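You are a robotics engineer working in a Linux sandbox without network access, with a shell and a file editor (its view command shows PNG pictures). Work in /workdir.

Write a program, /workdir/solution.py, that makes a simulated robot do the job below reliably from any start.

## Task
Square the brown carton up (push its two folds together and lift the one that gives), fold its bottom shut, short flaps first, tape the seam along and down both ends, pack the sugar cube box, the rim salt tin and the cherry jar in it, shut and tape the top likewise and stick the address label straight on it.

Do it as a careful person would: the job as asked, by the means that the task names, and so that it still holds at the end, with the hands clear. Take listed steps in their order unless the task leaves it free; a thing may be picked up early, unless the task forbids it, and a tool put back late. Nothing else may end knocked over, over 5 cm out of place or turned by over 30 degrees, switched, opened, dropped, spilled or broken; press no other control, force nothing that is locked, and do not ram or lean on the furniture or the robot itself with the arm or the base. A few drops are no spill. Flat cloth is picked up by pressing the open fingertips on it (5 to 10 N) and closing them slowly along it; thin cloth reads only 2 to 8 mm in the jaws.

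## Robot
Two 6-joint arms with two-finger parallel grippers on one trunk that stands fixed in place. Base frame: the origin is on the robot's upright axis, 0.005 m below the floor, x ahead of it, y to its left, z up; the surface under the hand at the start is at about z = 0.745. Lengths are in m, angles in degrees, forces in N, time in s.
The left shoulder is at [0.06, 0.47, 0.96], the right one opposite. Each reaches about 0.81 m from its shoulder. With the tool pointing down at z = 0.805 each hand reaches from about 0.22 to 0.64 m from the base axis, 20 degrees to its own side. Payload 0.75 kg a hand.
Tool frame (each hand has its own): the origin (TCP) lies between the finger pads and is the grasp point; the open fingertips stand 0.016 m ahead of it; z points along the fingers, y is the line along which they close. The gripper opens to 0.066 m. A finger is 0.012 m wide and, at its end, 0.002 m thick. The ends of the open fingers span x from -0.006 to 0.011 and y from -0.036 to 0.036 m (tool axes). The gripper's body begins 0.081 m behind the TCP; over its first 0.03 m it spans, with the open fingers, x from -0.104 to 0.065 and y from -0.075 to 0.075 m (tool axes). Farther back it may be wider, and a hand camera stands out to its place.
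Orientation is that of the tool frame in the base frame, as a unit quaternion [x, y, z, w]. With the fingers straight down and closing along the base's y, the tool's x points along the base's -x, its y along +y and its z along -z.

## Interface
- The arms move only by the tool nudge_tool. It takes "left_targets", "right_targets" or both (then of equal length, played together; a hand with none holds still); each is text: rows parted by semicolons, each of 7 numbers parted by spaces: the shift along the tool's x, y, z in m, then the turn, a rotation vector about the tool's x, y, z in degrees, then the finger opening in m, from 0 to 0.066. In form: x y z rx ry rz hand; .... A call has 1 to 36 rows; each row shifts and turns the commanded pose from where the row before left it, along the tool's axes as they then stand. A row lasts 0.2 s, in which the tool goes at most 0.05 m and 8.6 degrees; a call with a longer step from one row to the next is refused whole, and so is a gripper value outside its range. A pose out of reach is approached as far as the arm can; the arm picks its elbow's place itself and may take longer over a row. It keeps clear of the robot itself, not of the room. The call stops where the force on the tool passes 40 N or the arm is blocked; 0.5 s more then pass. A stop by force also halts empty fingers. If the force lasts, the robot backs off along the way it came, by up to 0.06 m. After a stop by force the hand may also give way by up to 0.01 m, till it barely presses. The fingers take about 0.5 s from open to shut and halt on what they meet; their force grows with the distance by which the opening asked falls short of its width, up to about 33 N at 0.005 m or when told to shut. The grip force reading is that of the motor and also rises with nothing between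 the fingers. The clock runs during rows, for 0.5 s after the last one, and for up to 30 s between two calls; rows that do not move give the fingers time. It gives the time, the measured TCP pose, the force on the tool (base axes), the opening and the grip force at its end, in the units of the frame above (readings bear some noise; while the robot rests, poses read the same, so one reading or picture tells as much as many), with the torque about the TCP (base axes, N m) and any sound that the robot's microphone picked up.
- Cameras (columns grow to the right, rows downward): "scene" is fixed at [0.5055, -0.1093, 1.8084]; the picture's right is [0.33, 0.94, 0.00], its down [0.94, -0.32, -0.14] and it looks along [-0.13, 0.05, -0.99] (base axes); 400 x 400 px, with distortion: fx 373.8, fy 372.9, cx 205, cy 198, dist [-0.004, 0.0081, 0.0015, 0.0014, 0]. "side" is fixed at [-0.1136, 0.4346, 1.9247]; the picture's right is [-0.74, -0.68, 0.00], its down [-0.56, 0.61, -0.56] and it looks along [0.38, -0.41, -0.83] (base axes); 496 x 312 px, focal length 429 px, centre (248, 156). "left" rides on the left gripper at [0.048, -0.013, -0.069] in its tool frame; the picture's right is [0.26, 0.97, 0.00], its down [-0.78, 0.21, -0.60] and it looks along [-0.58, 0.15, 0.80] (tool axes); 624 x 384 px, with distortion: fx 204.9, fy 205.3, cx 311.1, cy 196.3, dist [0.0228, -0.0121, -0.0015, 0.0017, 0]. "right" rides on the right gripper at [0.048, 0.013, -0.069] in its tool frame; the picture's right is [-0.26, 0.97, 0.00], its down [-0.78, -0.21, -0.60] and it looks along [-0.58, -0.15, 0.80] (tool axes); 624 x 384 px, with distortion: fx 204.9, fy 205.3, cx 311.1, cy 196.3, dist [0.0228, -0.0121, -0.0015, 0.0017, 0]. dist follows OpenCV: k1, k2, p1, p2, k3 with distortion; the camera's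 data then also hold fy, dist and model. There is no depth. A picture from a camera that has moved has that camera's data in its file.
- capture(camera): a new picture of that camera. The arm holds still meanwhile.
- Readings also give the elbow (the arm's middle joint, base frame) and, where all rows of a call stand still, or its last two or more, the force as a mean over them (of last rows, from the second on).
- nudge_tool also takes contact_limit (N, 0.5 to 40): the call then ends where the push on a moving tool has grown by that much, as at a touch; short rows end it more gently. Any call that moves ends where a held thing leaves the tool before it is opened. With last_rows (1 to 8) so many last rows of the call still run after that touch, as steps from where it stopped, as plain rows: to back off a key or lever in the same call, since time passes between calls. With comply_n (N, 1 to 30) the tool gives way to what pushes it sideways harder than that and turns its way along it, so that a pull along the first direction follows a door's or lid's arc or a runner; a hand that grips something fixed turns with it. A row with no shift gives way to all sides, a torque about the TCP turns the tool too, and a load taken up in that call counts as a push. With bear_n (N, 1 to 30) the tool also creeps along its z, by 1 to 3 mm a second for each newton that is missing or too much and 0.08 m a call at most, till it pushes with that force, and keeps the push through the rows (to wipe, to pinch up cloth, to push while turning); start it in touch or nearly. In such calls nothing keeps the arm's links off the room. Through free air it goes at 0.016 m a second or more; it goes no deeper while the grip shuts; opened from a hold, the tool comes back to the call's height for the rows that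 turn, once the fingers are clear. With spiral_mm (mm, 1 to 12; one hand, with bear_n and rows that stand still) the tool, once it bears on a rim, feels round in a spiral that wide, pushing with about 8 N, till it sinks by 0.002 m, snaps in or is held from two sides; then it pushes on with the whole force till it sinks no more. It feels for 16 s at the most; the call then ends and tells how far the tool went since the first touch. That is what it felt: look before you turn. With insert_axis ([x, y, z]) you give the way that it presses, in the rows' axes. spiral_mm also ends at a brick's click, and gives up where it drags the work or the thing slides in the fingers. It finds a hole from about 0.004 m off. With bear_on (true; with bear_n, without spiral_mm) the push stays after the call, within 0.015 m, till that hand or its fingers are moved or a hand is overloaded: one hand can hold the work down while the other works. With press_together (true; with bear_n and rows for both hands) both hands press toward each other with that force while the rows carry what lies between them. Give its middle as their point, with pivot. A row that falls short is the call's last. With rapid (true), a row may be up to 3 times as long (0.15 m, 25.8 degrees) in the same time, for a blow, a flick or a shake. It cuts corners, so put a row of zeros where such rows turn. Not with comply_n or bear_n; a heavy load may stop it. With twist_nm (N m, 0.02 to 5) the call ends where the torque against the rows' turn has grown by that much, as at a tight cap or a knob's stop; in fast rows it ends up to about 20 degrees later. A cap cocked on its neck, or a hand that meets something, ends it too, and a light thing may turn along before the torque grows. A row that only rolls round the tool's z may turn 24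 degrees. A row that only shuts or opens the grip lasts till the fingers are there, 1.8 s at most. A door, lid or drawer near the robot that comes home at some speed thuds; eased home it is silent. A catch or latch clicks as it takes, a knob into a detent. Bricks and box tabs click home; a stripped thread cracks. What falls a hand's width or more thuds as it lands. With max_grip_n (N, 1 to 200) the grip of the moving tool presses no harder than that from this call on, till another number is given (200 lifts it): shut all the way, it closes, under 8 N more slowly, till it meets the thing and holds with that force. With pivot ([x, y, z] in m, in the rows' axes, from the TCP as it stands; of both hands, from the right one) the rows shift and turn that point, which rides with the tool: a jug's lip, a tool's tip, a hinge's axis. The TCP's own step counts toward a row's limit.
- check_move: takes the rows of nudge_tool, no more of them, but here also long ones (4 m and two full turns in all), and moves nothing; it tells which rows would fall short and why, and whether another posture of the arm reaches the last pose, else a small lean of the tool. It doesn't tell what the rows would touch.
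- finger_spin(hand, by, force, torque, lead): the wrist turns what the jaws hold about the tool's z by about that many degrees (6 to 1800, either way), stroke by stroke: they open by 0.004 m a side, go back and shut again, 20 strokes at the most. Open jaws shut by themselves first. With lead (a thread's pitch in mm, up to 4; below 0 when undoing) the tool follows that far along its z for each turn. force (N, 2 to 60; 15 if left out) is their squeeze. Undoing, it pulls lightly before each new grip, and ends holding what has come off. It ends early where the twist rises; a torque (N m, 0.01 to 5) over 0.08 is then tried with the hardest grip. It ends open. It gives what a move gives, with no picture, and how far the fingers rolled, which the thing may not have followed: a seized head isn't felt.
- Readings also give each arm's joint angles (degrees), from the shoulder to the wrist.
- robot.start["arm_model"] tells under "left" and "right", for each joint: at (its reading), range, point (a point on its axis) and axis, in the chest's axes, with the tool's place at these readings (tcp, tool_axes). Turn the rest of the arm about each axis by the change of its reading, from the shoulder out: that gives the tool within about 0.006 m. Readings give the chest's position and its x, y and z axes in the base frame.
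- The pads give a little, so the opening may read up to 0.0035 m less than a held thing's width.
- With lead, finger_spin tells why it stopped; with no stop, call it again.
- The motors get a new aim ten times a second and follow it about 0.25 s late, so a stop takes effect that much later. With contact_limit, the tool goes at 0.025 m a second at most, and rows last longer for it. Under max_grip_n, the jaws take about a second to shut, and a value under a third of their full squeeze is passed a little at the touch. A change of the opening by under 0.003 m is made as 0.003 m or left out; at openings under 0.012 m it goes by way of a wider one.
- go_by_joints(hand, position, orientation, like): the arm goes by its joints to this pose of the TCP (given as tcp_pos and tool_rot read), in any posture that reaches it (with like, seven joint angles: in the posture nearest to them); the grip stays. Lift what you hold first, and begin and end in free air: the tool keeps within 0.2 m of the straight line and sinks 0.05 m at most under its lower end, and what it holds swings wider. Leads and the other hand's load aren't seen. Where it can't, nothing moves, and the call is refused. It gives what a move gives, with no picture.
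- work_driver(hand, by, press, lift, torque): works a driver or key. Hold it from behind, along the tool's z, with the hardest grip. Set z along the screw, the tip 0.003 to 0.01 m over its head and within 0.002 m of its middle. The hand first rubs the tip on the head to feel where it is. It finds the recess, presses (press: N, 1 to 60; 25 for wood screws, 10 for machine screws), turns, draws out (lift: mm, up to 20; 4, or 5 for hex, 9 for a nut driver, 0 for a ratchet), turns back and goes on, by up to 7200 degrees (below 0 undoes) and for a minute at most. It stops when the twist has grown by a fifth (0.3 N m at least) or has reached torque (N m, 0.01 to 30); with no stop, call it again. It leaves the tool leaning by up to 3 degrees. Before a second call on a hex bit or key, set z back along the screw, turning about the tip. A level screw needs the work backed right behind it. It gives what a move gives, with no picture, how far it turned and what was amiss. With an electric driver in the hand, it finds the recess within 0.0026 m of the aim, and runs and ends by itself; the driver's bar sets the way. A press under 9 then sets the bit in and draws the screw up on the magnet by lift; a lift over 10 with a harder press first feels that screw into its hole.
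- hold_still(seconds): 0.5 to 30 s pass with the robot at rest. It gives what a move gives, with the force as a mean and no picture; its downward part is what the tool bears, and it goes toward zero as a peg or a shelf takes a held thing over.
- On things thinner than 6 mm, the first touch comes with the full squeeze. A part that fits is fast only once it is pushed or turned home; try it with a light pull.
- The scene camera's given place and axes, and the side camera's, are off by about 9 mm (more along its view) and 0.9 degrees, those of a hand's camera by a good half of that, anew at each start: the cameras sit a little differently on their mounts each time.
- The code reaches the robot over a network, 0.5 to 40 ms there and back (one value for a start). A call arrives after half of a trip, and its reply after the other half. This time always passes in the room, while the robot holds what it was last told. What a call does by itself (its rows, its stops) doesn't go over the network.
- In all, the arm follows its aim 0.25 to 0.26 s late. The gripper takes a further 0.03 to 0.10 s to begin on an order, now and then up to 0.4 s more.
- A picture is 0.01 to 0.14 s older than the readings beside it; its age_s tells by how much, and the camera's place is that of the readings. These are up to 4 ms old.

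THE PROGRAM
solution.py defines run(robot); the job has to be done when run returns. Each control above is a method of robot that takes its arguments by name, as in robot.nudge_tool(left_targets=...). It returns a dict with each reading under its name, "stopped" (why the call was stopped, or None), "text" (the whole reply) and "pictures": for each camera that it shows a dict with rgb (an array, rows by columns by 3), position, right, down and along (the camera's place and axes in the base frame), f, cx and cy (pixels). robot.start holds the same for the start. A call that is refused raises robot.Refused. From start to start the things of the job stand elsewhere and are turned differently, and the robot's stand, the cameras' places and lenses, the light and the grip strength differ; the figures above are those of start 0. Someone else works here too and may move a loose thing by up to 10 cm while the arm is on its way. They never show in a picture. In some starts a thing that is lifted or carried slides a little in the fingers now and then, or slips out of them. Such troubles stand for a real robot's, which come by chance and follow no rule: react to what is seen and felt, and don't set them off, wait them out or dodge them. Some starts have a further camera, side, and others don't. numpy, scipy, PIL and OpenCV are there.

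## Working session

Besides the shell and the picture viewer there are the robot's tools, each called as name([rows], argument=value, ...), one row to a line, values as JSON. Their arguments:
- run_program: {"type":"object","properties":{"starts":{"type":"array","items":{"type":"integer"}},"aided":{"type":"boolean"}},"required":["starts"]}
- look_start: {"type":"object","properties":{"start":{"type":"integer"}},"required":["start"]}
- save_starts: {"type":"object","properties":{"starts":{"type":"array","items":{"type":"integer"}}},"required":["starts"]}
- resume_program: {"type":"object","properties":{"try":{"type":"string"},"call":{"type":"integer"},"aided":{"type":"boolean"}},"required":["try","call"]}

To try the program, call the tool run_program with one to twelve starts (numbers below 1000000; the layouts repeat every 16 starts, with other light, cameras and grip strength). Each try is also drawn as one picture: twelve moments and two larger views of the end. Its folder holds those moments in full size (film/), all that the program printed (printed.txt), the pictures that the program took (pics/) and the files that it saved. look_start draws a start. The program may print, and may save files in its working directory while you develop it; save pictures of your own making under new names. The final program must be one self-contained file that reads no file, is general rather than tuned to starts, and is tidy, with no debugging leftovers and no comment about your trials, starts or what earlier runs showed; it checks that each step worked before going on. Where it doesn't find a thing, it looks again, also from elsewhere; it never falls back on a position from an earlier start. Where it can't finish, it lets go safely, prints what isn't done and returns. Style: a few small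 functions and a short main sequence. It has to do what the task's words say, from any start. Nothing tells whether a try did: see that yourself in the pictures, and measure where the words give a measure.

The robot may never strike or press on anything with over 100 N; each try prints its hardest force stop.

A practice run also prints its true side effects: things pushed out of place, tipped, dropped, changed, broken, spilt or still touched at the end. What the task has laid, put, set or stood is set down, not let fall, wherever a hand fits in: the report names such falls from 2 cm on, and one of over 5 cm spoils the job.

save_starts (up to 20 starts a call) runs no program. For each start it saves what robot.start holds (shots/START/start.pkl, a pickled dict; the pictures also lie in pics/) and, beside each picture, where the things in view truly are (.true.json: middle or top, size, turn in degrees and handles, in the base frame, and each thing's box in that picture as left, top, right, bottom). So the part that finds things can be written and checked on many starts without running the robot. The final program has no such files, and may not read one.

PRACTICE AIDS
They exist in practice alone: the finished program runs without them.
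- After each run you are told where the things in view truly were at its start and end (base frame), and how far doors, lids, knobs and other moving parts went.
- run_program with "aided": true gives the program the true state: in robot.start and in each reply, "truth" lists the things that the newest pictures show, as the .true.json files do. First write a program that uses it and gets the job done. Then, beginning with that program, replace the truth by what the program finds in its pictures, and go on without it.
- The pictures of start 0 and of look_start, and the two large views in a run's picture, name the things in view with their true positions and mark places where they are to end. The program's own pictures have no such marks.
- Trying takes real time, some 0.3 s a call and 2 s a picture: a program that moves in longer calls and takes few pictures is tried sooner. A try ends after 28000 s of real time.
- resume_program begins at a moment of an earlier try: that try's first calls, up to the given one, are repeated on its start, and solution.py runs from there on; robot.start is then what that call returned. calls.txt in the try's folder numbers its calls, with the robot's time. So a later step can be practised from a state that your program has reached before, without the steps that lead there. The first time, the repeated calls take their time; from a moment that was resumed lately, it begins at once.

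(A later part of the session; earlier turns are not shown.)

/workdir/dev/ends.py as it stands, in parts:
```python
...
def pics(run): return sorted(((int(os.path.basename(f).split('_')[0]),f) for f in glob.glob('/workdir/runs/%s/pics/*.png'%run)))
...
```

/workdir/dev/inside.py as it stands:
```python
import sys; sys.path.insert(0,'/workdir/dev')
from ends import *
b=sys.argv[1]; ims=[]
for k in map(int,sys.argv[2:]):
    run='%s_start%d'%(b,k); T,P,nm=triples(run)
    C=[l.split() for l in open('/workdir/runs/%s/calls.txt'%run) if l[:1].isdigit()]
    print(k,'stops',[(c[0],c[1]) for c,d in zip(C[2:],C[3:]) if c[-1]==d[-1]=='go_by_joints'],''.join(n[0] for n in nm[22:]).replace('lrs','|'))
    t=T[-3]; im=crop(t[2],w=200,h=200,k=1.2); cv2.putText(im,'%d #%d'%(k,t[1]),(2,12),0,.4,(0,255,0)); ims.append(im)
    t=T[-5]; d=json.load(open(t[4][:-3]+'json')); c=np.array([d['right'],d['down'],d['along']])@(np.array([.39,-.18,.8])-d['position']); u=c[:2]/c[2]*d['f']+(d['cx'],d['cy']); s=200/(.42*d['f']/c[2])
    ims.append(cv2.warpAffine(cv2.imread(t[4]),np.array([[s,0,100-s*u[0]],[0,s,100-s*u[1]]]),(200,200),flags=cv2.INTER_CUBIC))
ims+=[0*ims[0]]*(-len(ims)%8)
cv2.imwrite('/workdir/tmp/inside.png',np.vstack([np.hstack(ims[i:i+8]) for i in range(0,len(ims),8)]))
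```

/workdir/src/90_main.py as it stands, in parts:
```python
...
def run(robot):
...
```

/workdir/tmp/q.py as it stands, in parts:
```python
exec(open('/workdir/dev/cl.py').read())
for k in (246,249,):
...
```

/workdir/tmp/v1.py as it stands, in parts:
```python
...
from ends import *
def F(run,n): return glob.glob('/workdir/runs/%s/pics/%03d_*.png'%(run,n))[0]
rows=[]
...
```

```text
truly, at the start (base frame, m): brown carton middle [0.382, -0.078, 0.748], turned -95.0 degrees; sugar cube box middle [0.458, 0.107, 0.764], turned 32.0 degrees; brown carton inside top [0.332, -0.073, 0.835], turned -95.0 degrees; rim salt tin middle [0.45, 0.222, 0.764], turned 19.0 degrees; cherry jar middle [0.562, 0.022, 0.777], turned -137.0 degrees; address label middle [0.658, 0.152, 0.822], turned -132.0 degrees; brown carton left wall middle [0.385, -0.043, 0.755], turned to 2.0 degrees (shut 90.0, open 0.0); brown carton left bottom flap middle [0.29, -0.034, 0.755], turned to 0.0 degrees (shut 90.0, open 0.0); brown carton front bottom flap middle [0.283, -0.069, 0.748], turned to 0.0 degrees (shut 90.0, open 0.0); brown carton back wall middle [0.366, -0.247, 0.758], turned to 178.0 degrees (shut 90.0, open 0.0); brown carton back bottom flap middle [0.267, -0.238, 0.758], turned to 0.0 degrees (shut 90.0, open 0.0); brown carton left top flap middle [0.479, -0.052, 0.755], turned to 0.0 degrees (shut 90.0, open 0.0); brown carton front top flap middle [0.48, -0.087, 0.748], turned to 0.0 degrees (shut 90.0, open 0.0); brown carton back top flap middle [0.464, -0.257, 0.758], turned to 0.0 degrees (shut 90.0, open 0.0); label feeder middle [0.678, 0.135, 0.784], turned -132.0 degrees
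truly, at the end (base frame, m): brown carton middle [0.501, -0.116, 0.804], turned -47.0 degrees; sugar cube box middle [0.44, -0.177, 0.771], turned -47.0 degrees; rim salt tin middle [0.381, -0.113, 0.771], turned 151.0 degrees; cherry jar middle [0.494, -0.237, 0.784], turned 176.0 degrees; address label middle [0.458, -0.133, 0.862], turned -135.0 degrees; brown carton right top flap middle [0.49, -0.23, 0.856], turned to 89.9 degrees (shut 90.0, open 0.0); brown carton back top flap middle [0.402, -0.201, 0.86], turned to 90.1 degrees (shut 90.0, open 0.0); red tape gun middle [0.425, -0.612, 0.776], turned -24.0 degrees; brown carton back wall middle [0.37, -0.23, 0.804], turned to 88.2 degrees (shut 90.0, open 0.0); brown carton right wall middle [0.519, -0.262, 0.804], turned to 91.8 degrees (shut 90.0, open 0.0)
truly, parts that move: brown carton left wall turns from 90 (shut) to 0 (open) degrees: 2 at the start, 2 to 135 on the way, 91.8 at the end; brown carton left bottom flap turns from 90 (shut) to 0 (open) degrees: 0 at the start, 0 to 105.7 on the way, 89.7 at the end; brown carton front bottom flap turns from 90 (shut) to 0 (open) degrees: 0 at the start, -0.1 to 90.3 on the way, 90 at the end; brown carton back wall turns from 90 (shut) to 0 (open) degrees: 178 at the start, 45 to 178 on the way, 88.2 at the end; brown carton back bottom flap turns from 90 (shut) to 0 (open) degrees: 0 at the start, -0.3 to 90.3 on the way, 90 at the end; brown carton left top flap turns from 90 (shut) to 0 (open) degrees: 0 at the start, 0 to 104.2 on the way, 89.9 at the end; brown carton front top flap turns from 90 (shut) to 0 (open) degrees: 0 at the start, -0.4 to 90.3 on the way, 90.2 at the end; brown carton back top flap turns from 90 (shut) to 0 (open) degrees: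 0 at the start, 0 to 90.3 on the way, 90.1 at the end

start 360: the program ran to its end; ended at 1393 s after 746 calls; force stops 0; side effects: none; picture: runs/172_start360/film.png
truly, at the start (base frame, m): brown carton middle [0.444, -0.218, 0.741], turned -76.0 degrees; sugar cube box middle [0.275, 0.048, 0.756], turned 111.0 degrees; brown carton inside top [0.396, -0.23, 0.828], turned -76.0 degrees; rim salt tin middle [0.368, 0.016, 0.756], turned 179.0 degrees; cherry jar middle [0.333, 0.168, 0.769], turned -142.0 degrees; address label middle [0.481, 0.074, 0.814], turned -76.0 degrees; label feeder middle [0.506, 0.08, 0.777], turned -76.0 degrees; brown carton left wall middle [0.436, -0.184, 0.748], turned to 2.0 degrees (shut 90.0, open 0.0); brown carton left bottom flap middle [0.344, -0.207, 0.748], turned to 0.0 degrees (shut 90.0, open 0.0); brown carton front bottom flap middle [0.348, -0.242, 0.741], turned to 0.0 degrees (shut 90.0, open 0.0); brown carton left top flap middle [0.528, -0.161, 0.748], turned to 0.0 degrees (shut 90.0, open 0.0); brown carton back bottom flap middle [0.389, -0.407, 0.751], turned to 0.0 degrees (shut 90.0, open 0.0); brown carton front top flap middle [0.54, -0.195, 0.741], turned to 0.0 degrees (shut 90.0, open 0.0); brown carton back wall middle [0.485, -0.383, 0.751], turned to 178.0 degrees (shut 90.0, open 0.0); brown carton right bottom flap middle [0.401, -0.44, 0.744], turned to -0.0 degrees (shut 90.0, open 0.0); brown carton right wall middle [0.493, -0.417, 0.744], turned to 2.0 degrees (shut 90.0, open 0.0)
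truly, at the end (base frame, m): brown carton middle [0.467, -0.15, 0.796], turned -53.0 degrees; sugar cube box middle [0.396, -0.199, 0.763], turned 126.0 degrees; brown carton inside top [0.397, -0.202, 0.747], turned -53.0 degrees; rim salt tin middle [0.351, -0.133, 0.763], turned -25.0 degrees; cherry jar middle [0.446, -0.265, 0.776], turned 100.0 degrees; address label middle [0.42, -0.163, 0.854], turned -143.0 degrees; brown carton right top flap middle [0.443, -0.262, 0.848], turned to 89.9 degrees (shut 90.0, open 0.0); brown carton back top flap middle [0.358, -0.223, 0.852], turned to 90.1 degrees (shut 90.0, open 0.0); brown carton right wall middle [0.468, -0.297, 0.796], turned to 92.0 degrees (shut 90.0, open 0.0); brown carton back wall middle [0.324, -0.249, 0.797], turned to 88.0 degrees (shut 90.0, open 0.0); brown carton front top flap middle [0.432, -0.176, 0.852], turned to 90.2 degrees (shut 90.0, open 0.0)
truly, parts that move: brown carton left wall turns from 90 (shut) to 0 (open) degrees: 2 at the start, 2 to 135 on the way, 92 at the end; brown carton left bottom flap turns from 90 (shut) to 0 (open) degrees: 0 at the start, 0 to 107.1 on the way, 89.7 at the end; brown carton front bottom flap turns from 90 (shut) to 0 (open) degrees: 0 at the start, 0 to 90.3 on the way, 90 at the end; brown carton left top flap turns from 90 (shut) to 0 (open) degrees: 0 at the start, 0 to 106.8 on the way, 89.9 at the end; brown carton back bottom flap turns from 90 (shut) to 0 (open) degrees: 0 at the start, 0 to 90.3 on the way, 90 at the end; brown carton front top flap turns from 90 (shut) to 0 (open) degrees: 0 at the start, -0.2 to 90.3 on the way, 90.2 at the end; brown carton back wall turns from 90 (shut) to 0 (open) degrees: 178 at the start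, 45 to 178 on the way, 88 at the end; brown carton right bottom flap turns from 90 (shut) to 0 (open) degrees: -0 at the start, -0 to 108.6 on the way, 89.7 at the end

start 361: the program ran to its end; ended at 1483 s after 735 calls; force stops 0; side effects: none; picture: runs/172_start361/film.png
truly, at the start (base frame, m): brown carton middle [0.25, -0.17, 0.739], turned -92.0 degrees; sugar cube box middle [0.351, 0.035, 0.754], turned -36.0 degrees; brown carton inside top [0.201, -0.169, 0.825], turned -92.0 degrees; rim salt tin middle [0.323, 0.247, 0.754], turned 69.0 degrees; cherry jar middle [0.349, 0.159, 0.767], turned 45.0 degrees; address label middle [0.489, 0.055, 0.812], turned -91.0 degrees; brown carton front top flap middle [0.349, -0.173, 0.739], turned to 0.0 degrees (shut 90.0, open 0.0); brown carton left top flap middle [0.346, -0.138, 0.746], turned to 0.0 degrees (shut 90.0, open 0.0); brown carton back top flap middle [0.344, -0.343, 0.748], turned to 0.0 degrees (shut 90.0, open 0.0); brown carton left wall middle [0.251, -0.135, 0.746], turned to 2.0 degrees (shut 90.0, open 0.0); brown carton back wall middle [0.245, -0.34, 0.748], turned to 178.0 degrees (shut 90.0, open 0.0); brown carton left bottom flap middle [0.156, -0.133, 0.746], turned to 0.0 degrees (shut 90.0, open 0.0); brown carton front bottom flap middle [0.151, -0.168, 0.739], turned to 0.0 degrees (shut 90.0, open 0.0); brown carton back bottom flap middle [0.147, -0.337, 0.748], turned to 0.0 degrees (shut 90.0, open 0.0); leaflet middle [0.689, -0.253, 0.87], turned -96.0 degrees; label feeder middle [0.515, 0.055, 0.774], turned -91.0 degrees
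truly, at the end (base frame, m): brown carton middle [0.457, -0.156, 0.794], turned -54.0 degrees; sugar cube box middle [0.39, -0.211, 0.761], turned -54.0 degrees; brown carton inside top [0.387, -0.207, 0.745], turned -54.0 degrees; rim salt tin middle [0.338, -0.141, 0.761], turned 50.0 degrees; cherry jar middle [0.44, -0.276, 0.774], turned -68.0 degrees; address label middle [0.413, -0.174, 0.852], turned -142.0 degrees; brown carton right top flap middle [0.432, -0.269, 0.846], turned to 89.9 degrees (shut 90.0, open 0.0); brown carton back top flap middle [0.349, -0.23, 0.85], turned to 90.1 degrees (shut 90.0, open 0.0); brown carton back wall middle [0.314, -0.255, 0.794], turned to 88.8 degrees (shut 90.0, open 0.0); brown carton right wall middle [0.457, -0.304, 0.794], turned to 91.2 degrees (shut 90.0, open 0.0); red tape gun middle [0.32, -0.632, 0.766], turned -11.0 degrees; brown carton front top flap middle [0.422, -0.181, 0.85], turned to 90.2 degrees (shut 90.0, open 0.0)
truly, parts that move: brown carton front top flap turns from 90 (shut) to 0 (open) degrees: 0 at the start, -0.1 to 90.3 on the way, 90.2 at the end; brown carton left top flap turns from 90 (shut) to 0 (open) degrees: 0 at the start, 0 to 105.9 on the way, 89.9 at the end; brown carton back top flap turns from 90 (shut) to 0 (open) degrees: 0 at the start, 0 to 90.3 on the way, 90.1 at the end; brown carton left wall turns from 90 (shut) to 0 (open) degrees: 2 at the start, 2 to 135 on the way, 91.2 at the end; brown carton back wall turns from 90 (shut) to 0 (open) degrees: 178 at the start, 45 to 178 on the way, 88.8 at the end; brown carton left bottom flap turns from 90 (shut) to 0 (open) degrees: 0 at the start, 0 to 108.9 on the way, 89.7 at the end; brown carton front bottom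 flap turns from 90 (shut) to 0 (open) degrees: 0 at the start, -0.1 to 90.3 on the way, 90 at the end; brown carton back bottom flap turns from 90 (shut) to 0 (open) degrees: 0 at the start, 0 to 90.3 on the way, 90 at the end

start 362: the program ran to its end; ended at 1610 s after 776 calls; force stops 0; side effects: none; picture: runs/172_start362/film.png
truly, at the start (base frame, m): brown carton middle [0.295, -0.142, 0.733], turned -73.0 degrees; sugar cube box middle [0.253, 0.182, 0.748], turned -98.0 degrees; brown carton inside top [0.248, -0.157, 0.819], turned -73.0 degrees; rim salt tin middle [0.28, 0.069, 0.748], turned -123.0 degrees; cherry jar middle [0.341, 0.259, 0.761], turned -133.0 degrees; address label middle [0.433, 0.078, 0.806], turned -85.0 degrees; brown carton back top flap middle [0.44, -0.274, 0.742], turned to 0.0 degrees (shut 90.0, open 0.0); brown carton front top flap middle [0.389, -0.112, 0.733], turned to 0.0 degrees (shut 90.0, open 0.0); brown carton back wall middle [0.346, -0.304, 0.742], turned to 178.0 degrees (shut 90.0, open 0.0); brown carton left top flap middle [0.375, -0.08, 0.739], turned to 0.0 degrees (shut 90.0, open 0.0); brown carton left wall middle [0.285, -0.108, 0.739], turned to 2.0 degrees (shut 90.0, open 0.0); label feeder middle [0.459, 0.081, 0.768], turned -85.0 degrees; brown carton back bottom flap middle [0.251, -0.333, 0.742], turned to 0.0 degrees (shut 90.0, open 0.0); brown carton front bottom flap middle [0.201, -0.171, 0.733], turned to 0.0 degrees (shut 90.0, open 0.0); brown carton left bottom flap middle [0.194, -0.137, 0.739], turned to 0.0 degrees (shut 90.0, open 0.0); leaflet middle [0.738, -0.276, 0.863], turned -83.0 degrees
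truly, at the end (base frame, m): brown carton middle [0.45, -0.124, 0.788], turned -46.0 degrees; sugar cube box middle [0.39, -0.184, 0.755], turned 133.0 degrees; brown carton inside top [0.388, -0.184, 0.739], turned -46.0 degrees; rim salt tin middle [0.336, -0.121, 0.755], turned -80.0 degrees; cherry jar middle [0.44, -0.243, 0.768], turned 30.0 degrees; address label middle [0.409, -0.144, 0.846], turned -135.0 degrees; brown carton right top flap middle [0.441, -0.237, 0.84], turned to 89.9 degrees (shut 90.0, open 0.0); brown carton back top flap middle [0.352, -0.21, 0.844], turned to 90.1 degrees (shut 90.0, open 0.0); red tape gun middle [0.445, -0.584, 0.76], turned -3.0 degrees; brown carton right wall middle [0.47, -0.27, 0.788], turned to 92.0 degrees (shut 90.0, open 0.0); brown carton back wall middle [0.321, -0.239, 0.788], turned to 88.0 degrees (shut 90.0, open 0.0); brown carton front top flap middle [0.419, -0.154, 0.844], turned to 90.1 degrees (shut 90.0, open 0.0)
truly, parts that move: brown carton back top flap turns from 90 (shut) to 0 (open) degrees: 0 at the start, -0.1 to 90.3 on the way, 90.1 at the end; brown carton front top flap turns from 90 (shut) to 0 (open) degrees: 0 at the start, -0.2 to 90.3 on the way, 90.1 at the end; brown carton back wall turns from 90 (shut) to 0 (open) degrees: 178 at the start, 45 to 178 on the way, 88 at the end; brown carton left top flap turns from 90 (shut) to 0 (open) degrees: 0 at the start, 0 to 105.7 on the way, 89.9 at the end; brown carton left wall turns from 90 (shut) to 0 (open) degrees: 2 at the start, 2 to 135 on the way, 92 at the end; brown carton back bottom flap turns from 90 (shut) to 0 (open) degrees: 0 at the start, 0 to 90.3 on the way, 90 at the end; brown carton front bottom flap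 turns from 90 (shut) to 0 (open) degrees: 0 at the start, 0 to 90.3 on the way, 90 at the end; brown carton left bottom flap turns from 90 (shut) to 0 (open) degrees: 0 at the start, 0 to 106.4 on the way, 89.7 at the end

start 363: the program ran to its end; ended at 1491 s after 760 calls; force stops 0; side effects: none; picture: runs/172_start363/film.png
truly, at the start (base frame, m): brown carton middle [0.422, -0.202, 0.739], turned -116.0 degrees; sugar cube box middle [0.411, 0.032, 0.754], turned 36.0 degrees; brown carton inside top [0.377, -0.18, 0.826], turned -116.0 degrees; rim salt tin middle [0.476, 0.147, 0.754], turned 161.0 degrees; cherry jar middle [0.373, 0.178, 0.767], turned -94.0 degrees; address label middle [0.576, 0.119, 0.812], turned -118.0 degrees; brown carton left bottom flap middle [0.352, -0.129, 0.746], turned to 0.0 degrees (shut 90.0, open 0.0); brown carton front bottom flap middle [0.333, -0.159, 0.739], turned to 0.0 degrees (shut 90.0, open 0.0); label feeder middle [0.599, 0.107, 0.775], turned -118.0 degrees; brown carton back bottom flap middle [0.26, -0.313, 0.749], turned to 0.0 degrees (shut 90.0, open 0.0); brown carton left wall middle [0.437, -0.17, 0.746], turned to 2.0 degrees (shut 90.0, open 0.0); brown carton back wall middle [0.349, -0.355, 0.749], turned to 178.0 degrees (shut 90.0, open 0.0); brown carton right wall middle [0.334, -0.387, 0.742], turned to 2.0 degrees (shut 90.0, open 0.0); brown carton left top flap middle [0.523, -0.211, 0.746], turned to 0.0 degrees (shut 90.0, open 0.0); brown carton front top flap middle [0.511, -0.244, 0.739], turned to 0.0 degrees (shut 90.0, open 0.0)
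truly, at the end (base frame, m): brown carton middle [0.461, -0.149, 0.795], turned -51.0 degrees; sugar cube box middle [0.397, -0.206, 0.761], turned -51.0 degrees; brown carton inside top [0.394, -0.204, 0.745], turned -51.0 degrees; rim salt tin middle [0.344, -0.139, 0.761], turned -99.0 degrees; cherry jar middle [0.445, -0.269, 0.774], turned -155.0 degrees; address label middle [0.417, -0.166, 0.852], turned -139.0 degrees; brown carton back top flap middle [0.357, -0.228, 0.85], turned to 90.1 degrees (shut 90.0, open 0.0); brown carton right top flap middle [0.443, -0.262, 0.846], turned to 89.9 degrees (shut 90.0, open 0.0); red tape gun middle [0.321, -0.63, 0.766], turned 2.0 degrees; brown carton back wall middle [0.323, -0.255, 0.795], turned to 88.3 degrees (shut 90.0, open 0.0); brown carton right wall middle [0.469, -0.297, 0.795], turned to 91.7 degrees (shut 90.0, open 0.0); brown carton front top flap middle [0.428, -0.177, 0.85], turned to 90.2 degrees (shut 90.0, open 0.0)
truly, parts that move: brown carton left bottom flap turns from 90 (shut) to 0 (open) degrees: 0 at the start, 0 to 106.7 on the way, 89.7 at the end; brown carton front bottom flap turns from 90 (shut) to 0 (open) degrees: 0 at the start, -0.2 to 90.3 on the way, 90 at the end; brown carton back bottom flap turns from 90 (shut) to 0 (open) degrees: 0 at the start, -0.3 to 90.3 on the way, 90 at the end; brown carton left wall turns from 90 (shut) to 0 (open) degrees: 2 at the start, 2 to 135 on the way, 91.7 at the end; brown carton back wall turns from 90 (shut) to 0 (open) degrees: 178 at the start, 45 to 178 on the way, 88.3 at the end; brown carton right wall turns from 90 (shut) to 0 (open) degrees: 2 at the start, 2 to 135 on the way, 91.7 at the end; brown carton left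 top flap turns from 90 (shut) to 0 (open) degrees: 0 at the start, 0 to 107.5 on the way, 89.9 at the end; brown carton front top flap turns from 90 (shut) to 0 (open) degrees: 0 at the start, -0.2 to 90.3 on the way, 90.2 at the end

start 364: the program ran to its end; ended at 1475 s after 765 calls; force stops 0; side effects: none; picture: runs/172_start364/film.png
truly, at the start (base frame, m): brown carton middle [0.382, -0.264, 0.744], turned -102.0 degrees; sugar cube box middle [0.381, 0.129, 0.759], turned -148.0 degrees; brown carton inside top [0.334, -0.254, 0.83], turned -102.0 degrees; rim salt tin middle [0.513, 0.12, 0.759], turned 7.0 degrees; cherry jar middle [0.453, 0.032, 0.772], turned 77.0 degrees; address label middle [0.54, -0.016, 0.817], turned -102.0 degrees; brown carton back top flap middle [0.445, -0.45, 0.753], turned to 0.0 degrees (shut 90.0, open 0.0); brown carton back wall middle [0.348, -0.431, 0.753], turned to 178.0 degrees (shut 90.0, open 0.0); brown carton front top flap middle [0.479, -0.284, 0.744], turned to 0.0 degrees (shut 90.0, open 0.0); brown carton left top flap middle [0.482, -0.249, 0.751], turned to 0.0 degrees (shut 90.0, open 0.0); brown carton left wall middle [0.389, -0.23, 0.751], turned to 2.0 degrees (shut 90.0, open 0.0); brown carton back bottom flap middle [0.251, -0.411, 0.753], turned to 0.0 degrees (shut 90.0, open 0.0); brown carton front bottom flap middle [0.285, -0.244, 0.744], turned to 0.0 degrees (shut 90.0, open 0.0); leaflet middle [0.736, -0.424, 0.875], turned -102.0 degrees; brown carton left bottom flap middle [0.296, -0.211, 0.751], turned to 0.0 degrees (shut 90.0, open 0.0); red tape gun middle [0.313, -0.695, 0.771], turned -2.0 degrees
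truly, at the end (base frame, m): brown carton middle [0.431, -0.145, 0.799], turned -47.0 degrees; sugar cube box middle [0.368, -0.202, 0.766], turned 133.0 degrees; brown carton inside top [0.368, -0.203, 0.75], turned -47.0 degrees; rim salt tin middle [0.313, -0.142, 0.766], turned -11.0 degrees; cherry jar middle [0.419, -0.26, 0.779], turned 26.0 degrees; address label middle [0.388, -0.166, 0.857], turned -136.0 degrees; brown carton right top flap middle [0.42, -0.258, 0.851], turned to 89.8 degrees (shut 90.0, open 0.0); brown carton back top flap middle [0.331, -0.228, 0.855], turned to 90.1 degrees (shut 90.0, open 0.0); brown carton right wall middle [0.448, -0.291, 0.799], turned to 92.0 degrees (shut 90.0, open 0.0); brown carton back wall middle [0.299, -0.258, 0.799], turned to 88.0 degrees (shut 90.0, open 0.0); brown carton front top flap middle [0.4, -0.174, 0.855], turned to 90.1 degrees (shut 90.0, open 0.0)
truly, parts that move: brown carton back top flap turns from 90 (shut) to 0 (open) degrees: 0 at the start, 0 to 90.3 on the way, 90.1 at the end; brown carton back wall turns from 90 (shut) to 0 (open) degrees: 178 at the start, 45 to 178 on the way, 88 at the end; brown carton front top flap turns from 90 (shut) to 0 (open) degrees: 0 at the start, -0.7 to 90.3 on the way, 90.1 at the end; brown carton left top flap turns from 90 (shut) to 0 (open) degrees: 0 at the start, 0 to 104.8 on the way, 89.8 at the end; brown carton left wall turns from 90 (shut) to 0 (open) degrees: 2 at the start, 2 to 135 on the way, 92 at the end; brown carton back bottom flap turns from 90 (shut) to 0 (open) degrees: 0 at the start, -0.3 to 90.3 on the way, 90 at the end; brown carton front bottom flap turns from 90 (shut) to 0 (open) degrees: 0 at the start, 0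 to 90.3 on the way, 90 at the end; brown carton left bottom flap turns from 90 (shut) to 0 (open) degrees: 0 at the start, 0 to 107.3 on the way, 89.7 at the end

start 365: the program ran to its end; ended at 1506 s after 764 calls; force stops 0; side effects: none; picture: runs/172_start365/film.png
truly, at the start (base frame, m): brown carton middle [0.393, -0.155, 0.741], turned -94.0 degrees; sugar cube box middle [0.305, 0.096, 0.756], turned -94.0 degrees; brown carton inside top [0.344, -0.152, 0.828], turned -94.0 degrees; rim salt tin middle [0.392, 0.019, 0.756], turned 4.0 degrees; cherry jar middle [0.341, 0.19, 0.769], turned -159.0 degrees; address label middle [0.516, 0.112, 0.814], turned -94.0 degrees; label feeder middle [0.542, 0.111, 0.777], turned -94.0 degrees; brown carton back wall middle [0.382, -0.325, 0.751], turned to 178.0 degrees (shut 90.0, open 0.0); brown carton left wall middle [0.395, -0.12, 0.748], turned to 2.0 degrees (shut 90.0, open 0.0); brown carton front bottom flap middle [0.295, -0.148, 0.741], turned to 0.0 degrees (shut 90.0, open 0.0); brown carton back bottom flap middle [0.283, -0.318, 0.751], turned to 0.0 degrees (shut 90.0, open 0.0); brown carton left bottom flap middle [0.301, -0.114, 0.748], turned to 0.0 degrees (shut 90.0, open 0.0); brown carton front top flap middle [0.492, -0.162, 0.741], turned to 0.0 degrees (shut 90.0, open 0.0); brown carton back top flap middle [0.48, -0.331, 0.751], turned to 0.0 degrees (shut 90.0, open 0.0); brown carton left top flap middle [0.49, -0.126, 0.748], turned to 0.0 degrees (shut 90.0, open 0.0); red tape gun middle [0.383, -0.591, 0.768], turned 6.0 degrees
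truly, at the end (base frame, m): brown carton middle [0.46, -0.154, 0.797], turned -55.0 degrees; sugar cube box middle [0.393, -0.208, 0.763], turned -55.0 degrees; brown carton inside top [0.388, -0.204, 0.747], turned -55.0 degrees; rim salt tin middle [0.345, -0.136, 0.763], turned 139.0 degrees; cherry jar middle [0.434, -0.268, 0.777], turned 117.0 degrees; address label middle [0.417, -0.167, 0.854], turned -144.0 degrees; brown carton right top flap middle [0.433, -0.266, 0.848], turned to 89.9 degrees (shut 90.0, open 0.0); brown carton back top flap middle [0.35, -0.224, 0.852], turned to 90.1 degrees (shut 90.0, open 0.0); brown carton right wall middle [0.456, -0.302, 0.797], turned to 91.7 degrees (shut 90.0, open 0.0); red tape gun middle [0.382, -0.592, 0.768], turned 6.0 degrees; brown carton front top flap middle [0.424, -0.179, 0.852], turned to 90.2 degrees (shut 90.0, open 0.0); brown carton back wall middle [0.314, -0.249, 0.797], turned to 88.3 degrees (shut 90.0, open 0.0)
truly, parts that move: brown carton back wall turns from 90 (shut) to 0 (open) degrees: 178 at the start, 45 to 178 on the way, 88.3 at the end; brown carton left wall turns from 90 (shut) to 0 (open) degrees: 2 at the start, 2 to 135 on the way, 91.7 at the end; brown carton front bottom flap turns from 90 (shut) to 0 (open) degrees: 0 at the start, -0.1 to 90.3 on the way, 90 at the end; brown carton back bottom flap turns from 90 (shut) to 0 (open) degrees: 0 at the start, -0.4 to 90.3 on the way, 90 at the end; brown carton left bottom flap turns from 90 (shut) to 0 (open) degrees: 0 at the start, 0 to 108.5 on the way, 89.7 at the end; brown carton front top flap turns from 90 (shut) to 0 (open) degrees: 0 at the start, -0.9 to 90.3 on the way, 90.2 at the end; brown carton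 back top flap turns from 90 (shut) to 0 (open) degrees: 0 at the start, -0.6 to 90.3 on the way, 90.1 at the end; brown carton left top flap turns from 90 (shut) to 0 (open) degrees: 0 at the start, 0 to 110.1 on the way, 89.9 at the end

start 366: the program ran to its end; ended at 1538 s after 767 calls; force stops 0; side effects: none; picture: runs/172_start366/film.png
truly, at the start (base frame, m): brown carton middle [0.339, -0.093, 0.734], turned -91.0 degrees; sugar cube box middle [0.24, 0.155, 0.749], turned -91.0 degrees; brown carton inside top [0.289, -0.092, 0.821], turned -91.0 degrees; rim salt tin middle [0.388, 0.073, 0.749], turned -108.0 degrees; cherry jar middle [0.471, 0.057, 0.762], turned 162.0 degrees; address label middle [0.451, 0.179, 0.808], turned -91.0 degrees; label feeder middle [0.477, 0.179, 0.77], turned -91.0 degrees; brown carton left bottom flap middle [0.245, -0.055, 0.741], turned to 0.0 degrees (shut 90.0, open 0.0); brown carton front bottom flap middle [0.24, -0.09, 0.734], turned to 0.0 degrees (shut 90.0, open 0.0); brown carton left wall middle [0.34, -0.058, 0.741], turned to 2.0 degrees (shut 90.0, open 0.0); brown carton back bottom flap middle [0.236, -0.26, 0.744], turned to 0.0 degrees (shut 90.0, open 0.0); brown carton left top flap middle [0.435, -0.06, 0.741], turned to 0.0 degrees (shut 90.0, open 0.0); brown carton back wall middle [0.334, -0.263, 0.744], turned to 178.0 degrees (shut 90.0, open 0.0); brown carton front top flap middle [0.438, -0.095, 0.734], turned to 0.0 degrees (shut 90.0, open 0.0); brown carton back top flap middle [0.433, -0.265, 0.744], turned to 0.0 degrees (shut 90.0, open 0.0)
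truly, at the end (base frame, m): brown carton middle [0.459, -0.149, 0.79], turned -53.0 degrees; sugar cube box middle [0.393, -0.207, 0.755], turned 125.0 degrees; brown carton inside top [0.389, -0.2, 0.74], turned -53.0 degrees; rim salt tin middle [0.339, -0.127, 0.757], turned -11.0 degrees; cherry jar middle [0.44, -0.269, 0.77], turned 78.0 degrees; address label middle [0.412, -0.162, 0.847], turned -143.0 degrees; brown carton back top flap middle [0.351, -0.222, 0.845], turned to 90.1 degrees (shut 90.0, open 0.0); brown carton right top flap middle [0.436, -0.261, 0.842], turned to 90.0 degrees (shut 90.0, open 0.0); red tape gun middle [0.342, -0.532, 0.761], turned 8.0 degrees; brown carton back wall middle [0.316, -0.248, 0.79], turned to 88.3 degrees (shut 90.0, open 0.0); brown carton right wall middle [0.46, -0.296, 0.79], turned to 91.7 degrees (shut 90.0, open 0.0)
truly, parts that move: brown carton left bottom flap turns from 90 (shut) to 0 (open) degrees: 0 at the start, 0 to 108.1 on the way, 89.7 at the end; brown carton front bottom flap turns from 90 (shut) to 0 (open) degrees: 0 at the start, -0.1 to 90.3 on the way, 90 at the end; brown carton left wall turns from 90 (shut) to 0 (open) degrees: 2 at the start, 2 to 135 on the way, 91.7 at the end; brown carton back bottom flap turns from 90 (shut) to 0 (open) degrees: 0 at the start, -0.2 to 90.3 on the way, 90 at the end; brown carton left top flap turns from 90 (shut) to 0 (open) degrees: 0 at the start, 0 to 108.9 on the way, 90 at the end; brown carton back wall turns from 90 (shut) to 0 (open) degrees: 178 at the start, 45 to 178 on the way, 88.3 at the end; brown carton front top flap turns from 90 (shut) to 0 (open) degrees: 0 at the start, -0.6 to 90.3 on the way, 90.2 at the end;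 brown carton back top flap turns from 90 (shut) to 0 (open) degrees: 0 at the start, -0.2 to 90.3 on the way, 90.1 at the end

start 367: the program ran to its end; ended at 1708 s after 898 calls; force stops 0; side effects: none; picture: runs/172_start367/film.png
truly, at the start (base frame, m): brown carton middle [0.3, -0.109, 0.738], turned -97.0 degrees; sugar cube box middle [0.459, 0.177, 0.753], turned 112.0 degrees; brown carton inside top [0.251, -0.103, 0.824], turned -97.0 degrees; rim salt tin middle [0.473, 0.035, 0.753], turned -62.0 degrees; cherry jar middle [0.317, 0.14, 0.766], turned 146.0 degrees; address label middle [0.563, 0.171, 0.811], turned -109.0 degrees; brown carton front top flap middle [0.398, -0.121, 0.738], turned to 0.0 degrees (shut 90.0, open 0.0); brown carton left top flap middle [0.399, -0.086, 0.745], turned to 0.0 degrees (shut 90.0, open 0.0); brown carton back top flap middle [0.378, -0.29, 0.748], turned to 0.0 degrees (shut 90.0, open 0.0); brown carton left wall middle [0.305, -0.074, 0.745], turned to 2.0 degrees (shut 90.0, open 0.0); brown carton back wall middle [0.28, -0.278, 0.748], turned to 178.0 degrees (shut 90.0, open 0.0); brown carton front bottom flap middle [0.202, -0.097, 0.738], turned to 0.0 degrees (shut 90.0, open 0.0); brown carton left bottom flap middle [0.21, -0.063, 0.745], turned to 0.0 degrees (shut 90.0, open 0.0); brown carton back bottom flap middle [0.182, -0.266, 0.748], turned to 0.0 degrees (shut 90.0, open 0.0); leaflet middle [0.722, -0.269, 0.869], turned -105.0 degrees; red tape gun middle [0.357, -0.516, 0.765], turned -6.0 degrees
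truly, at the end (base frame, m): brown carton middle [0.466, -0.149, 0.793], turned -52.0 degrees; sugar cube box middle [0.403, -0.205, 0.759], turned -52.0 degrees; brown carton inside top [0.397, -0.202, 0.744], turned -52.0 degrees; rim salt tin middle [0.347, -0.133, 0.76], turned 58.0 degrees; cherry jar middle [0.449, -0.263, 0.773], turned -87.0 degrees; address label middle [0.419, -0.165, 0.851], turned -143.0 degrees; brown carton back top flap middle [0.359, -0.224, 0.849], turned to 90.1 degrees (shut 90.0, open 0.0); red tape gun middle [0.356, -0.516, 0.765], turned -7.0 degrees; brown carton right top flap middle [0.445, -0.261, 0.845], turned to 90.0 degrees (shut 90.0, open 0.0); brown carton back wall middle [0.325, -0.25, 0.793], turned to 88.0 degrees (shut 90.0, open 0.0); brown carton right wall middle [0.47, -0.296, 0.793], turned to 92.0 degrees (shut 90.0, open 0.0)
truly, parts that move: brown carton front top flap turns from 90 (shut) to 0 (open) degrees: 0 at the start, -0.6 to 90.3 on the way, 90.2 at the end; brown carton left top flap turns from 90 (shut) to 0 (open) degrees: 0 at the start, 0 to 106.1 on the way, 90 at the end; brown carton back top flap turns from 90 (shut) to 0 (open) degrees: 0 at the start, -0.3 to 90.3 on the way, 90.1 at the end; brown carton left wall turns from 90 (shut) to 0 (open) degrees: 2 at the start, 2 to 135 on the way, 92 at the end; brown carton back wall turns from 90 (shut) to 0 (open) degrees: 178 at the start, 45 to 178 on the way, 88 at the end; brown carton front bottom flap turns from 90 (shut) to 0 (open) degrees: 0 at the start, 0 to 90.3 on the way, 90 at the end; brown carton left bottom flap turns from 90 (shut) to 0 (open) degrees: 0 at the start, 0 to 107.3 on the way, 89.7 at the end; brown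 carton back bottom flap turns from 90 (shut) to 0 (open) degrees: 0 at the start, 0 to 90.3 on the way, 90 at the end
```

```bash
cd /workdir && python3 dev/ends.py 172 350 $(seq 359 367); python3 dev/inside.py 172 350 $(seq 359 367); for k in 358 351; do echo $k; ls runs/172_start$k/pics/*.png | sed 's/.*\///; s/.png//' | sort -n | awk -F_ '$1>380{printf "%s%s ", $1+0, substr($2,1,1)}'; echo; done; cat src/70_label.py
```

```text
350 stops [] |||||||rsrrrrrr|r||lr|lr|lr|||rsrrrrr|rl|rsrr
359 stops [] ||||||rsrrrrrr|r||lr|lr||lr||||rsrrrrr|rl|rsrr
360 stops [] ||||||||rsrrrrr|r||lrrsrlsr|r|r|||rsrrrrr|rl|rs
361 stops [] |||||||rsrrrrrr|r|||r|lr|r|||rsrrrrr|rl|rsrr
362 stops [] |r||r||||rsrrrrr|r||r|lr|lr|||rsrrrrr|r|l|rsrr
363 stops [] |||||||rsrrrrrr|r||lr|lr|lr|||rsrrrrr|rl|rsrr
364 stops [] |||||||rsrrrrrr|r||lr|lr|r|||rsrrrrr|r|l|rsrr
365 stops [] |||r||||rsrrrrrr|r||lr|lr|lr|||rsrrrrr|rl|rsrr
366 stops [] |||r||||rsrrrrrr|r||lr|lr|lr|||rsrrrrr|rl|rsrr
367 stops [('398', '784.4'), ('416', '819.2')] |||r||||rsrrrrrr|r||lrlsrlsrlslr|rrlsrlslrrsrlsr|lr|||rsrrrrr|rl|rsrr
358
385r 391r 404r 409r 433l 434r 435s 440r 465l 466r 467s 494l 495r 496s 525l 526r 527s 534l 555r 571l 572r 573s 580l 601r 602l 603s 610r 611l 612s 619l 639r 656l 657r 658s 684l 685r 686s 693l 714l 735l 755r 772l 773r 774s 799l 800r 801s 816l 817r 818s 843l 844r 845s 877r 878s 883r 889r 894r 906r 910r 934l 935r 936s 941r 946l 1009l 1010r 1011s 1026r 1027l 1028s 1033l 1096l 1097r 1098s 1113r 1114l 1115s 1120l 1182l 1183r 1184s 1199r 1200l 1201s 1206l 1268l 1269r 1270s 1285r 1286l 1287s 1292l 1354l 1355r 1356s 1371r 1372l 1373s 1378l 1440l 1441r 1442s 1457r 1458l 1459s 1464l 1526l 1527r 1528s 
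351
382l 401r 402l 403s 410r 411l 412s 419r 437l 438r 439s 446l 465r 471r 472s 487r 488l 489s 496r 514l 515r 516s 543l 544r 545s 551l 552s 567r 568l 569s 575l 576s 591r 592l 593s 599l 600s 615r 616l 617s 623l 624s 639r 640l 641s 647l 648s 663r 664l 665s 671l 672s 687r 688l 689s 695l 696s 


# ---------------------------------------------------------------- the label

LABEL = shift(-0.01, 0.04, SHUT)
LABELLED = [(*border(-0.067, 0.047, 0.002, 0.078, SHUT, 0.006), -WARM, 0.2)] * 2


def stick_label(rig, feeder, carton, roll):
    """Peels the label off its feeder with the left hand, and dabs it down on the carton with the right."""
    left, right = rig.arms
    pinch, spot = tips([-0.04, 0, 0.073], 0, 20, roll), carton.frame @ LABEL
    lay = [spot @ tips([x, 0, z], 0, 20, roll) for x, z in ((-0.02, 0.1), (-0.02, 0.055), (-0.034, 0.03), (-0.039, 0.012))]

    def dab(x):
        press = spot @ tips([x, 0, 0], 180, 80)
        rig.move({right: [shift(z=0.015) @ right.aim, shift(z=0.015) @ press, press]}, step=0.008)
        rig.bear(right, 8)
        rig.bear(right, 0)

    left.grip, right.grip = OPEN, 0.04
    rig.enter({left: [feeder.pose @ tips([-0.06, 0, 0.19], 0, 55, roll)]})
    rig.confirm(left, feeder)
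    left.grip = 0.024
    approach = [feeder.pose @ shift(z=z) @ pinch @ shift(z=-back) for z, back in ((0.03, 0.05), (0, 0.04), (0, 0))]
    rig.enter({left: approach + lay}, feeder.pose[2, 3] + 0.24)
    for pose in approach[1:]:
        rig.move({left: [pose]}, step=0.008)
        rig.avoid(left, carton)
    rig.jaws(left, 0)
    peel = (0, 0.015), (-0.02, 0.03), (-0.03, 0.08), (-0.03, 0.14)
    rig.move({left: [feeder.pose @ shift(x, 0, z) @ pinch for x, z in peel]}, step=0.006)
    rig.enter({right: [spot @ tips([x, 0, z], 180, 80) for x, z in ((0.09, 0.06), (0.047, 0), (-0.05, 0))]})
    rig.move({left: lay[:1]}, step=0.02)
    rig.move({left: lay[1:]}, step=0.006)
    for x in (0.047, 0.033, 0.019):
        dab(x)
    rig.jaws(left, 0.012)
    rig.move({left: [spot @ tips([x, 0, z], 0, 20, roll) for x, z in ((-0.08, 0.014), (-0.16, 0.05))]}, step=0.007)
    for x in (0.005, -0.009, -0.023, -0.037, -0.051):
        dab(x)
    rig.rise(left, right)


def label(cell):
    def ways(carton):
        return [(feeder, carton, roll) for roll in (90, -90)]

    def room_to_label(rig, carton):
        rig.also(stick_label, ways(carton), [thing for thing in rig.things if thing is not feeder])

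    feeder = cell.things["feeder"]
    if not cell.shows(LABELLED):
        carton = bring_carton(cell, ASLANT, room_to_label)
        perform(cell, stick_label, ways(carton), cell.besides(feeder, carton))
        cell.locate(carton)
        require(cell.shows(LABELLED), "the label is not in its place")
```

View /workdir/tmp/ends.png

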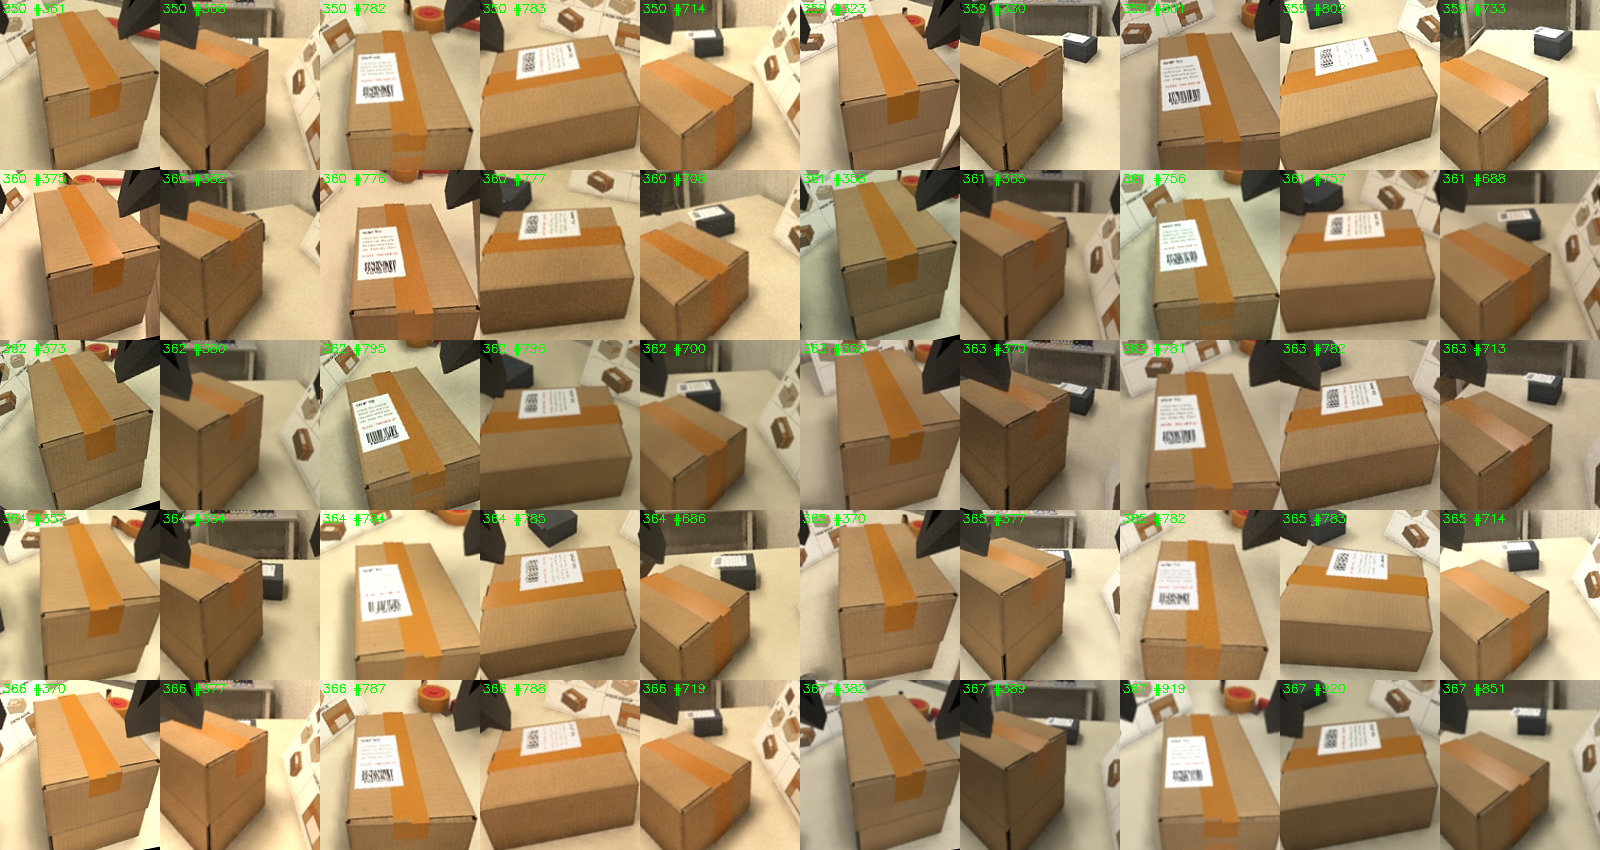

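View /workdir/tmp/inside.png

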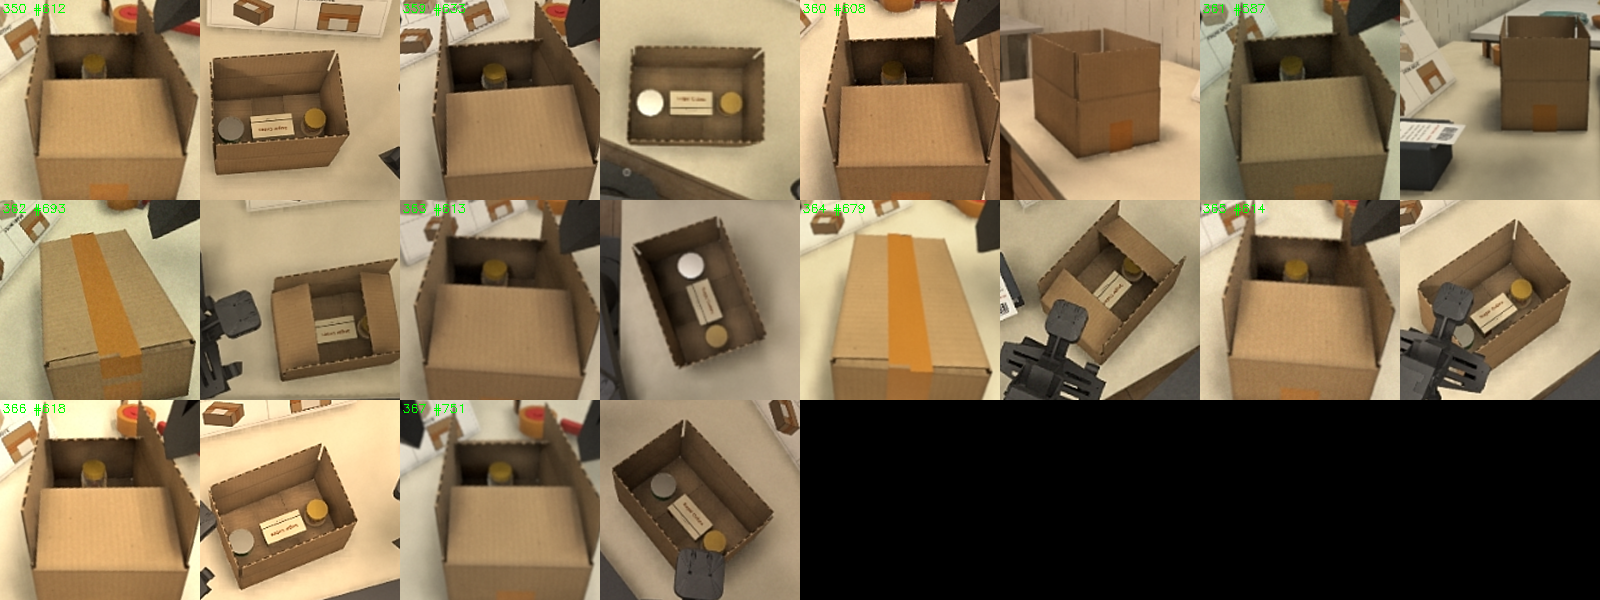

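```bash
cd /workdir && ls runs/172_start367/pics/*.png | sed 's/.*\///; s/.png//' | sort -n | awk -F_ '$1>430&&$1<700{printf "%s%s ", $1+0, substr($2,1,1)}'; echo; cat > tmp/v2.py <<'E'
import sys; sys.path.insert(0,'/workdir/dev')
from ends import *
def F(run,n): return glob.glob('/workdir/runs/%s/pics/%03d_*.png'%(run,n))[0]
def tile(run,n,z=1):
    im=cv2.imread(F(run,n)); h,w=im.shape[:2]; s=z*min(400/w,300/h)
    im=cv2.warpAffine(im,np.array([[s,0,200-s*w/2],[0,s,150-s*h/2]]),(400,300),flags=cv2.INTER_CUBIC); cv2.putText(im,'%s #%d'%(run[-3:],n),(2,14),0,.5,(0,255,0),2); return im
S=[n for n,f in pics('172_start367') if 'scene' in f and 430<n<700]
rows=[[tile('172_start358',n,2.2) for n in (946,1033,1120,1464)],[tile('172_start358',n,z) for n,z in ((1009,1),(1010,1.3),(1011,1.3),(1026,1.3))],
 [tile('172_start351',n,1.3) for n in (412,472,545,552)],[tile('172_start367',n,1.3) for n in S[:4]]]
cv2.imwrite('/workdir/tmp/v2.png',np.vstack([np.hstack(r) for r in rows]))
E
python3 tmp/v2.py; grep -n go_by runs/172_start351/calls.txt | tail -8 | tr '\n' ';'; sed -n '/^8[89][0-9] /p;/^90[0-9] /p' runs/172_start358/calls.txt | tr '\n' ';'
```

```text
449l 450r 451s 458l 480r 481l 482s 489r 490l 491s 498r 499l 500s 507l 528r 545l 546r 547s 554r 573r 574l 575s 582r 583l 584s 591l 609r 616r 617s 632r 633l 634s 641r 659l 660r 661s 668l 688r 
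180:180 339.4 s go_by_joints;199:199 383.6 s go_by_joints;296:296 595.4 s go_by_joints;305:305 615.7 s go_by_joints;324:324 654.0 s go_by_joints;325:325 658.1 s go_by_joints;469:469 958.6 s go_by_joints;489:489 990.2 s go_by_joints;880 1773.8 s capture;881 1775.2 s nudge_tool;882 1779.6 s nudge_tool;883 1780.7 s nudge_tool;884 1781.7 s hold_still;885 1781.7 s capture;886 1783.2 s nudge_tool;887 1785.7 s nudge_tool;888 1787.8 s nudge_tool;889 1788.8 s hold_still;890 1788.8 s capture;891 1790.0 s nudge_tool;892 1792.3 s go_by_joints;893 1793.8 s nudge_tool;894 1795.6 s nudge_tool;895 1797.5 s nudge_tool;896 1798.8 s nudge_tool;897 1805.1 s nudge_tool;898 1806.7 s nudge_tool;899 1809.4 s nudge_tool;900 1811.5 s nudge_tool;901 1815.4 s nudge_tool;902 1819.6 s nudge_tool;903 1823.1 s nudge_tool;904 1824.0 s nudge_tool;905 1824.9 s nudge_tool;906 1825.8 s nudge_tool;907 1826.8 s nudge_tool;908 1828.7 s nudge_tool;909 1829.6 s nudge_tool;
```

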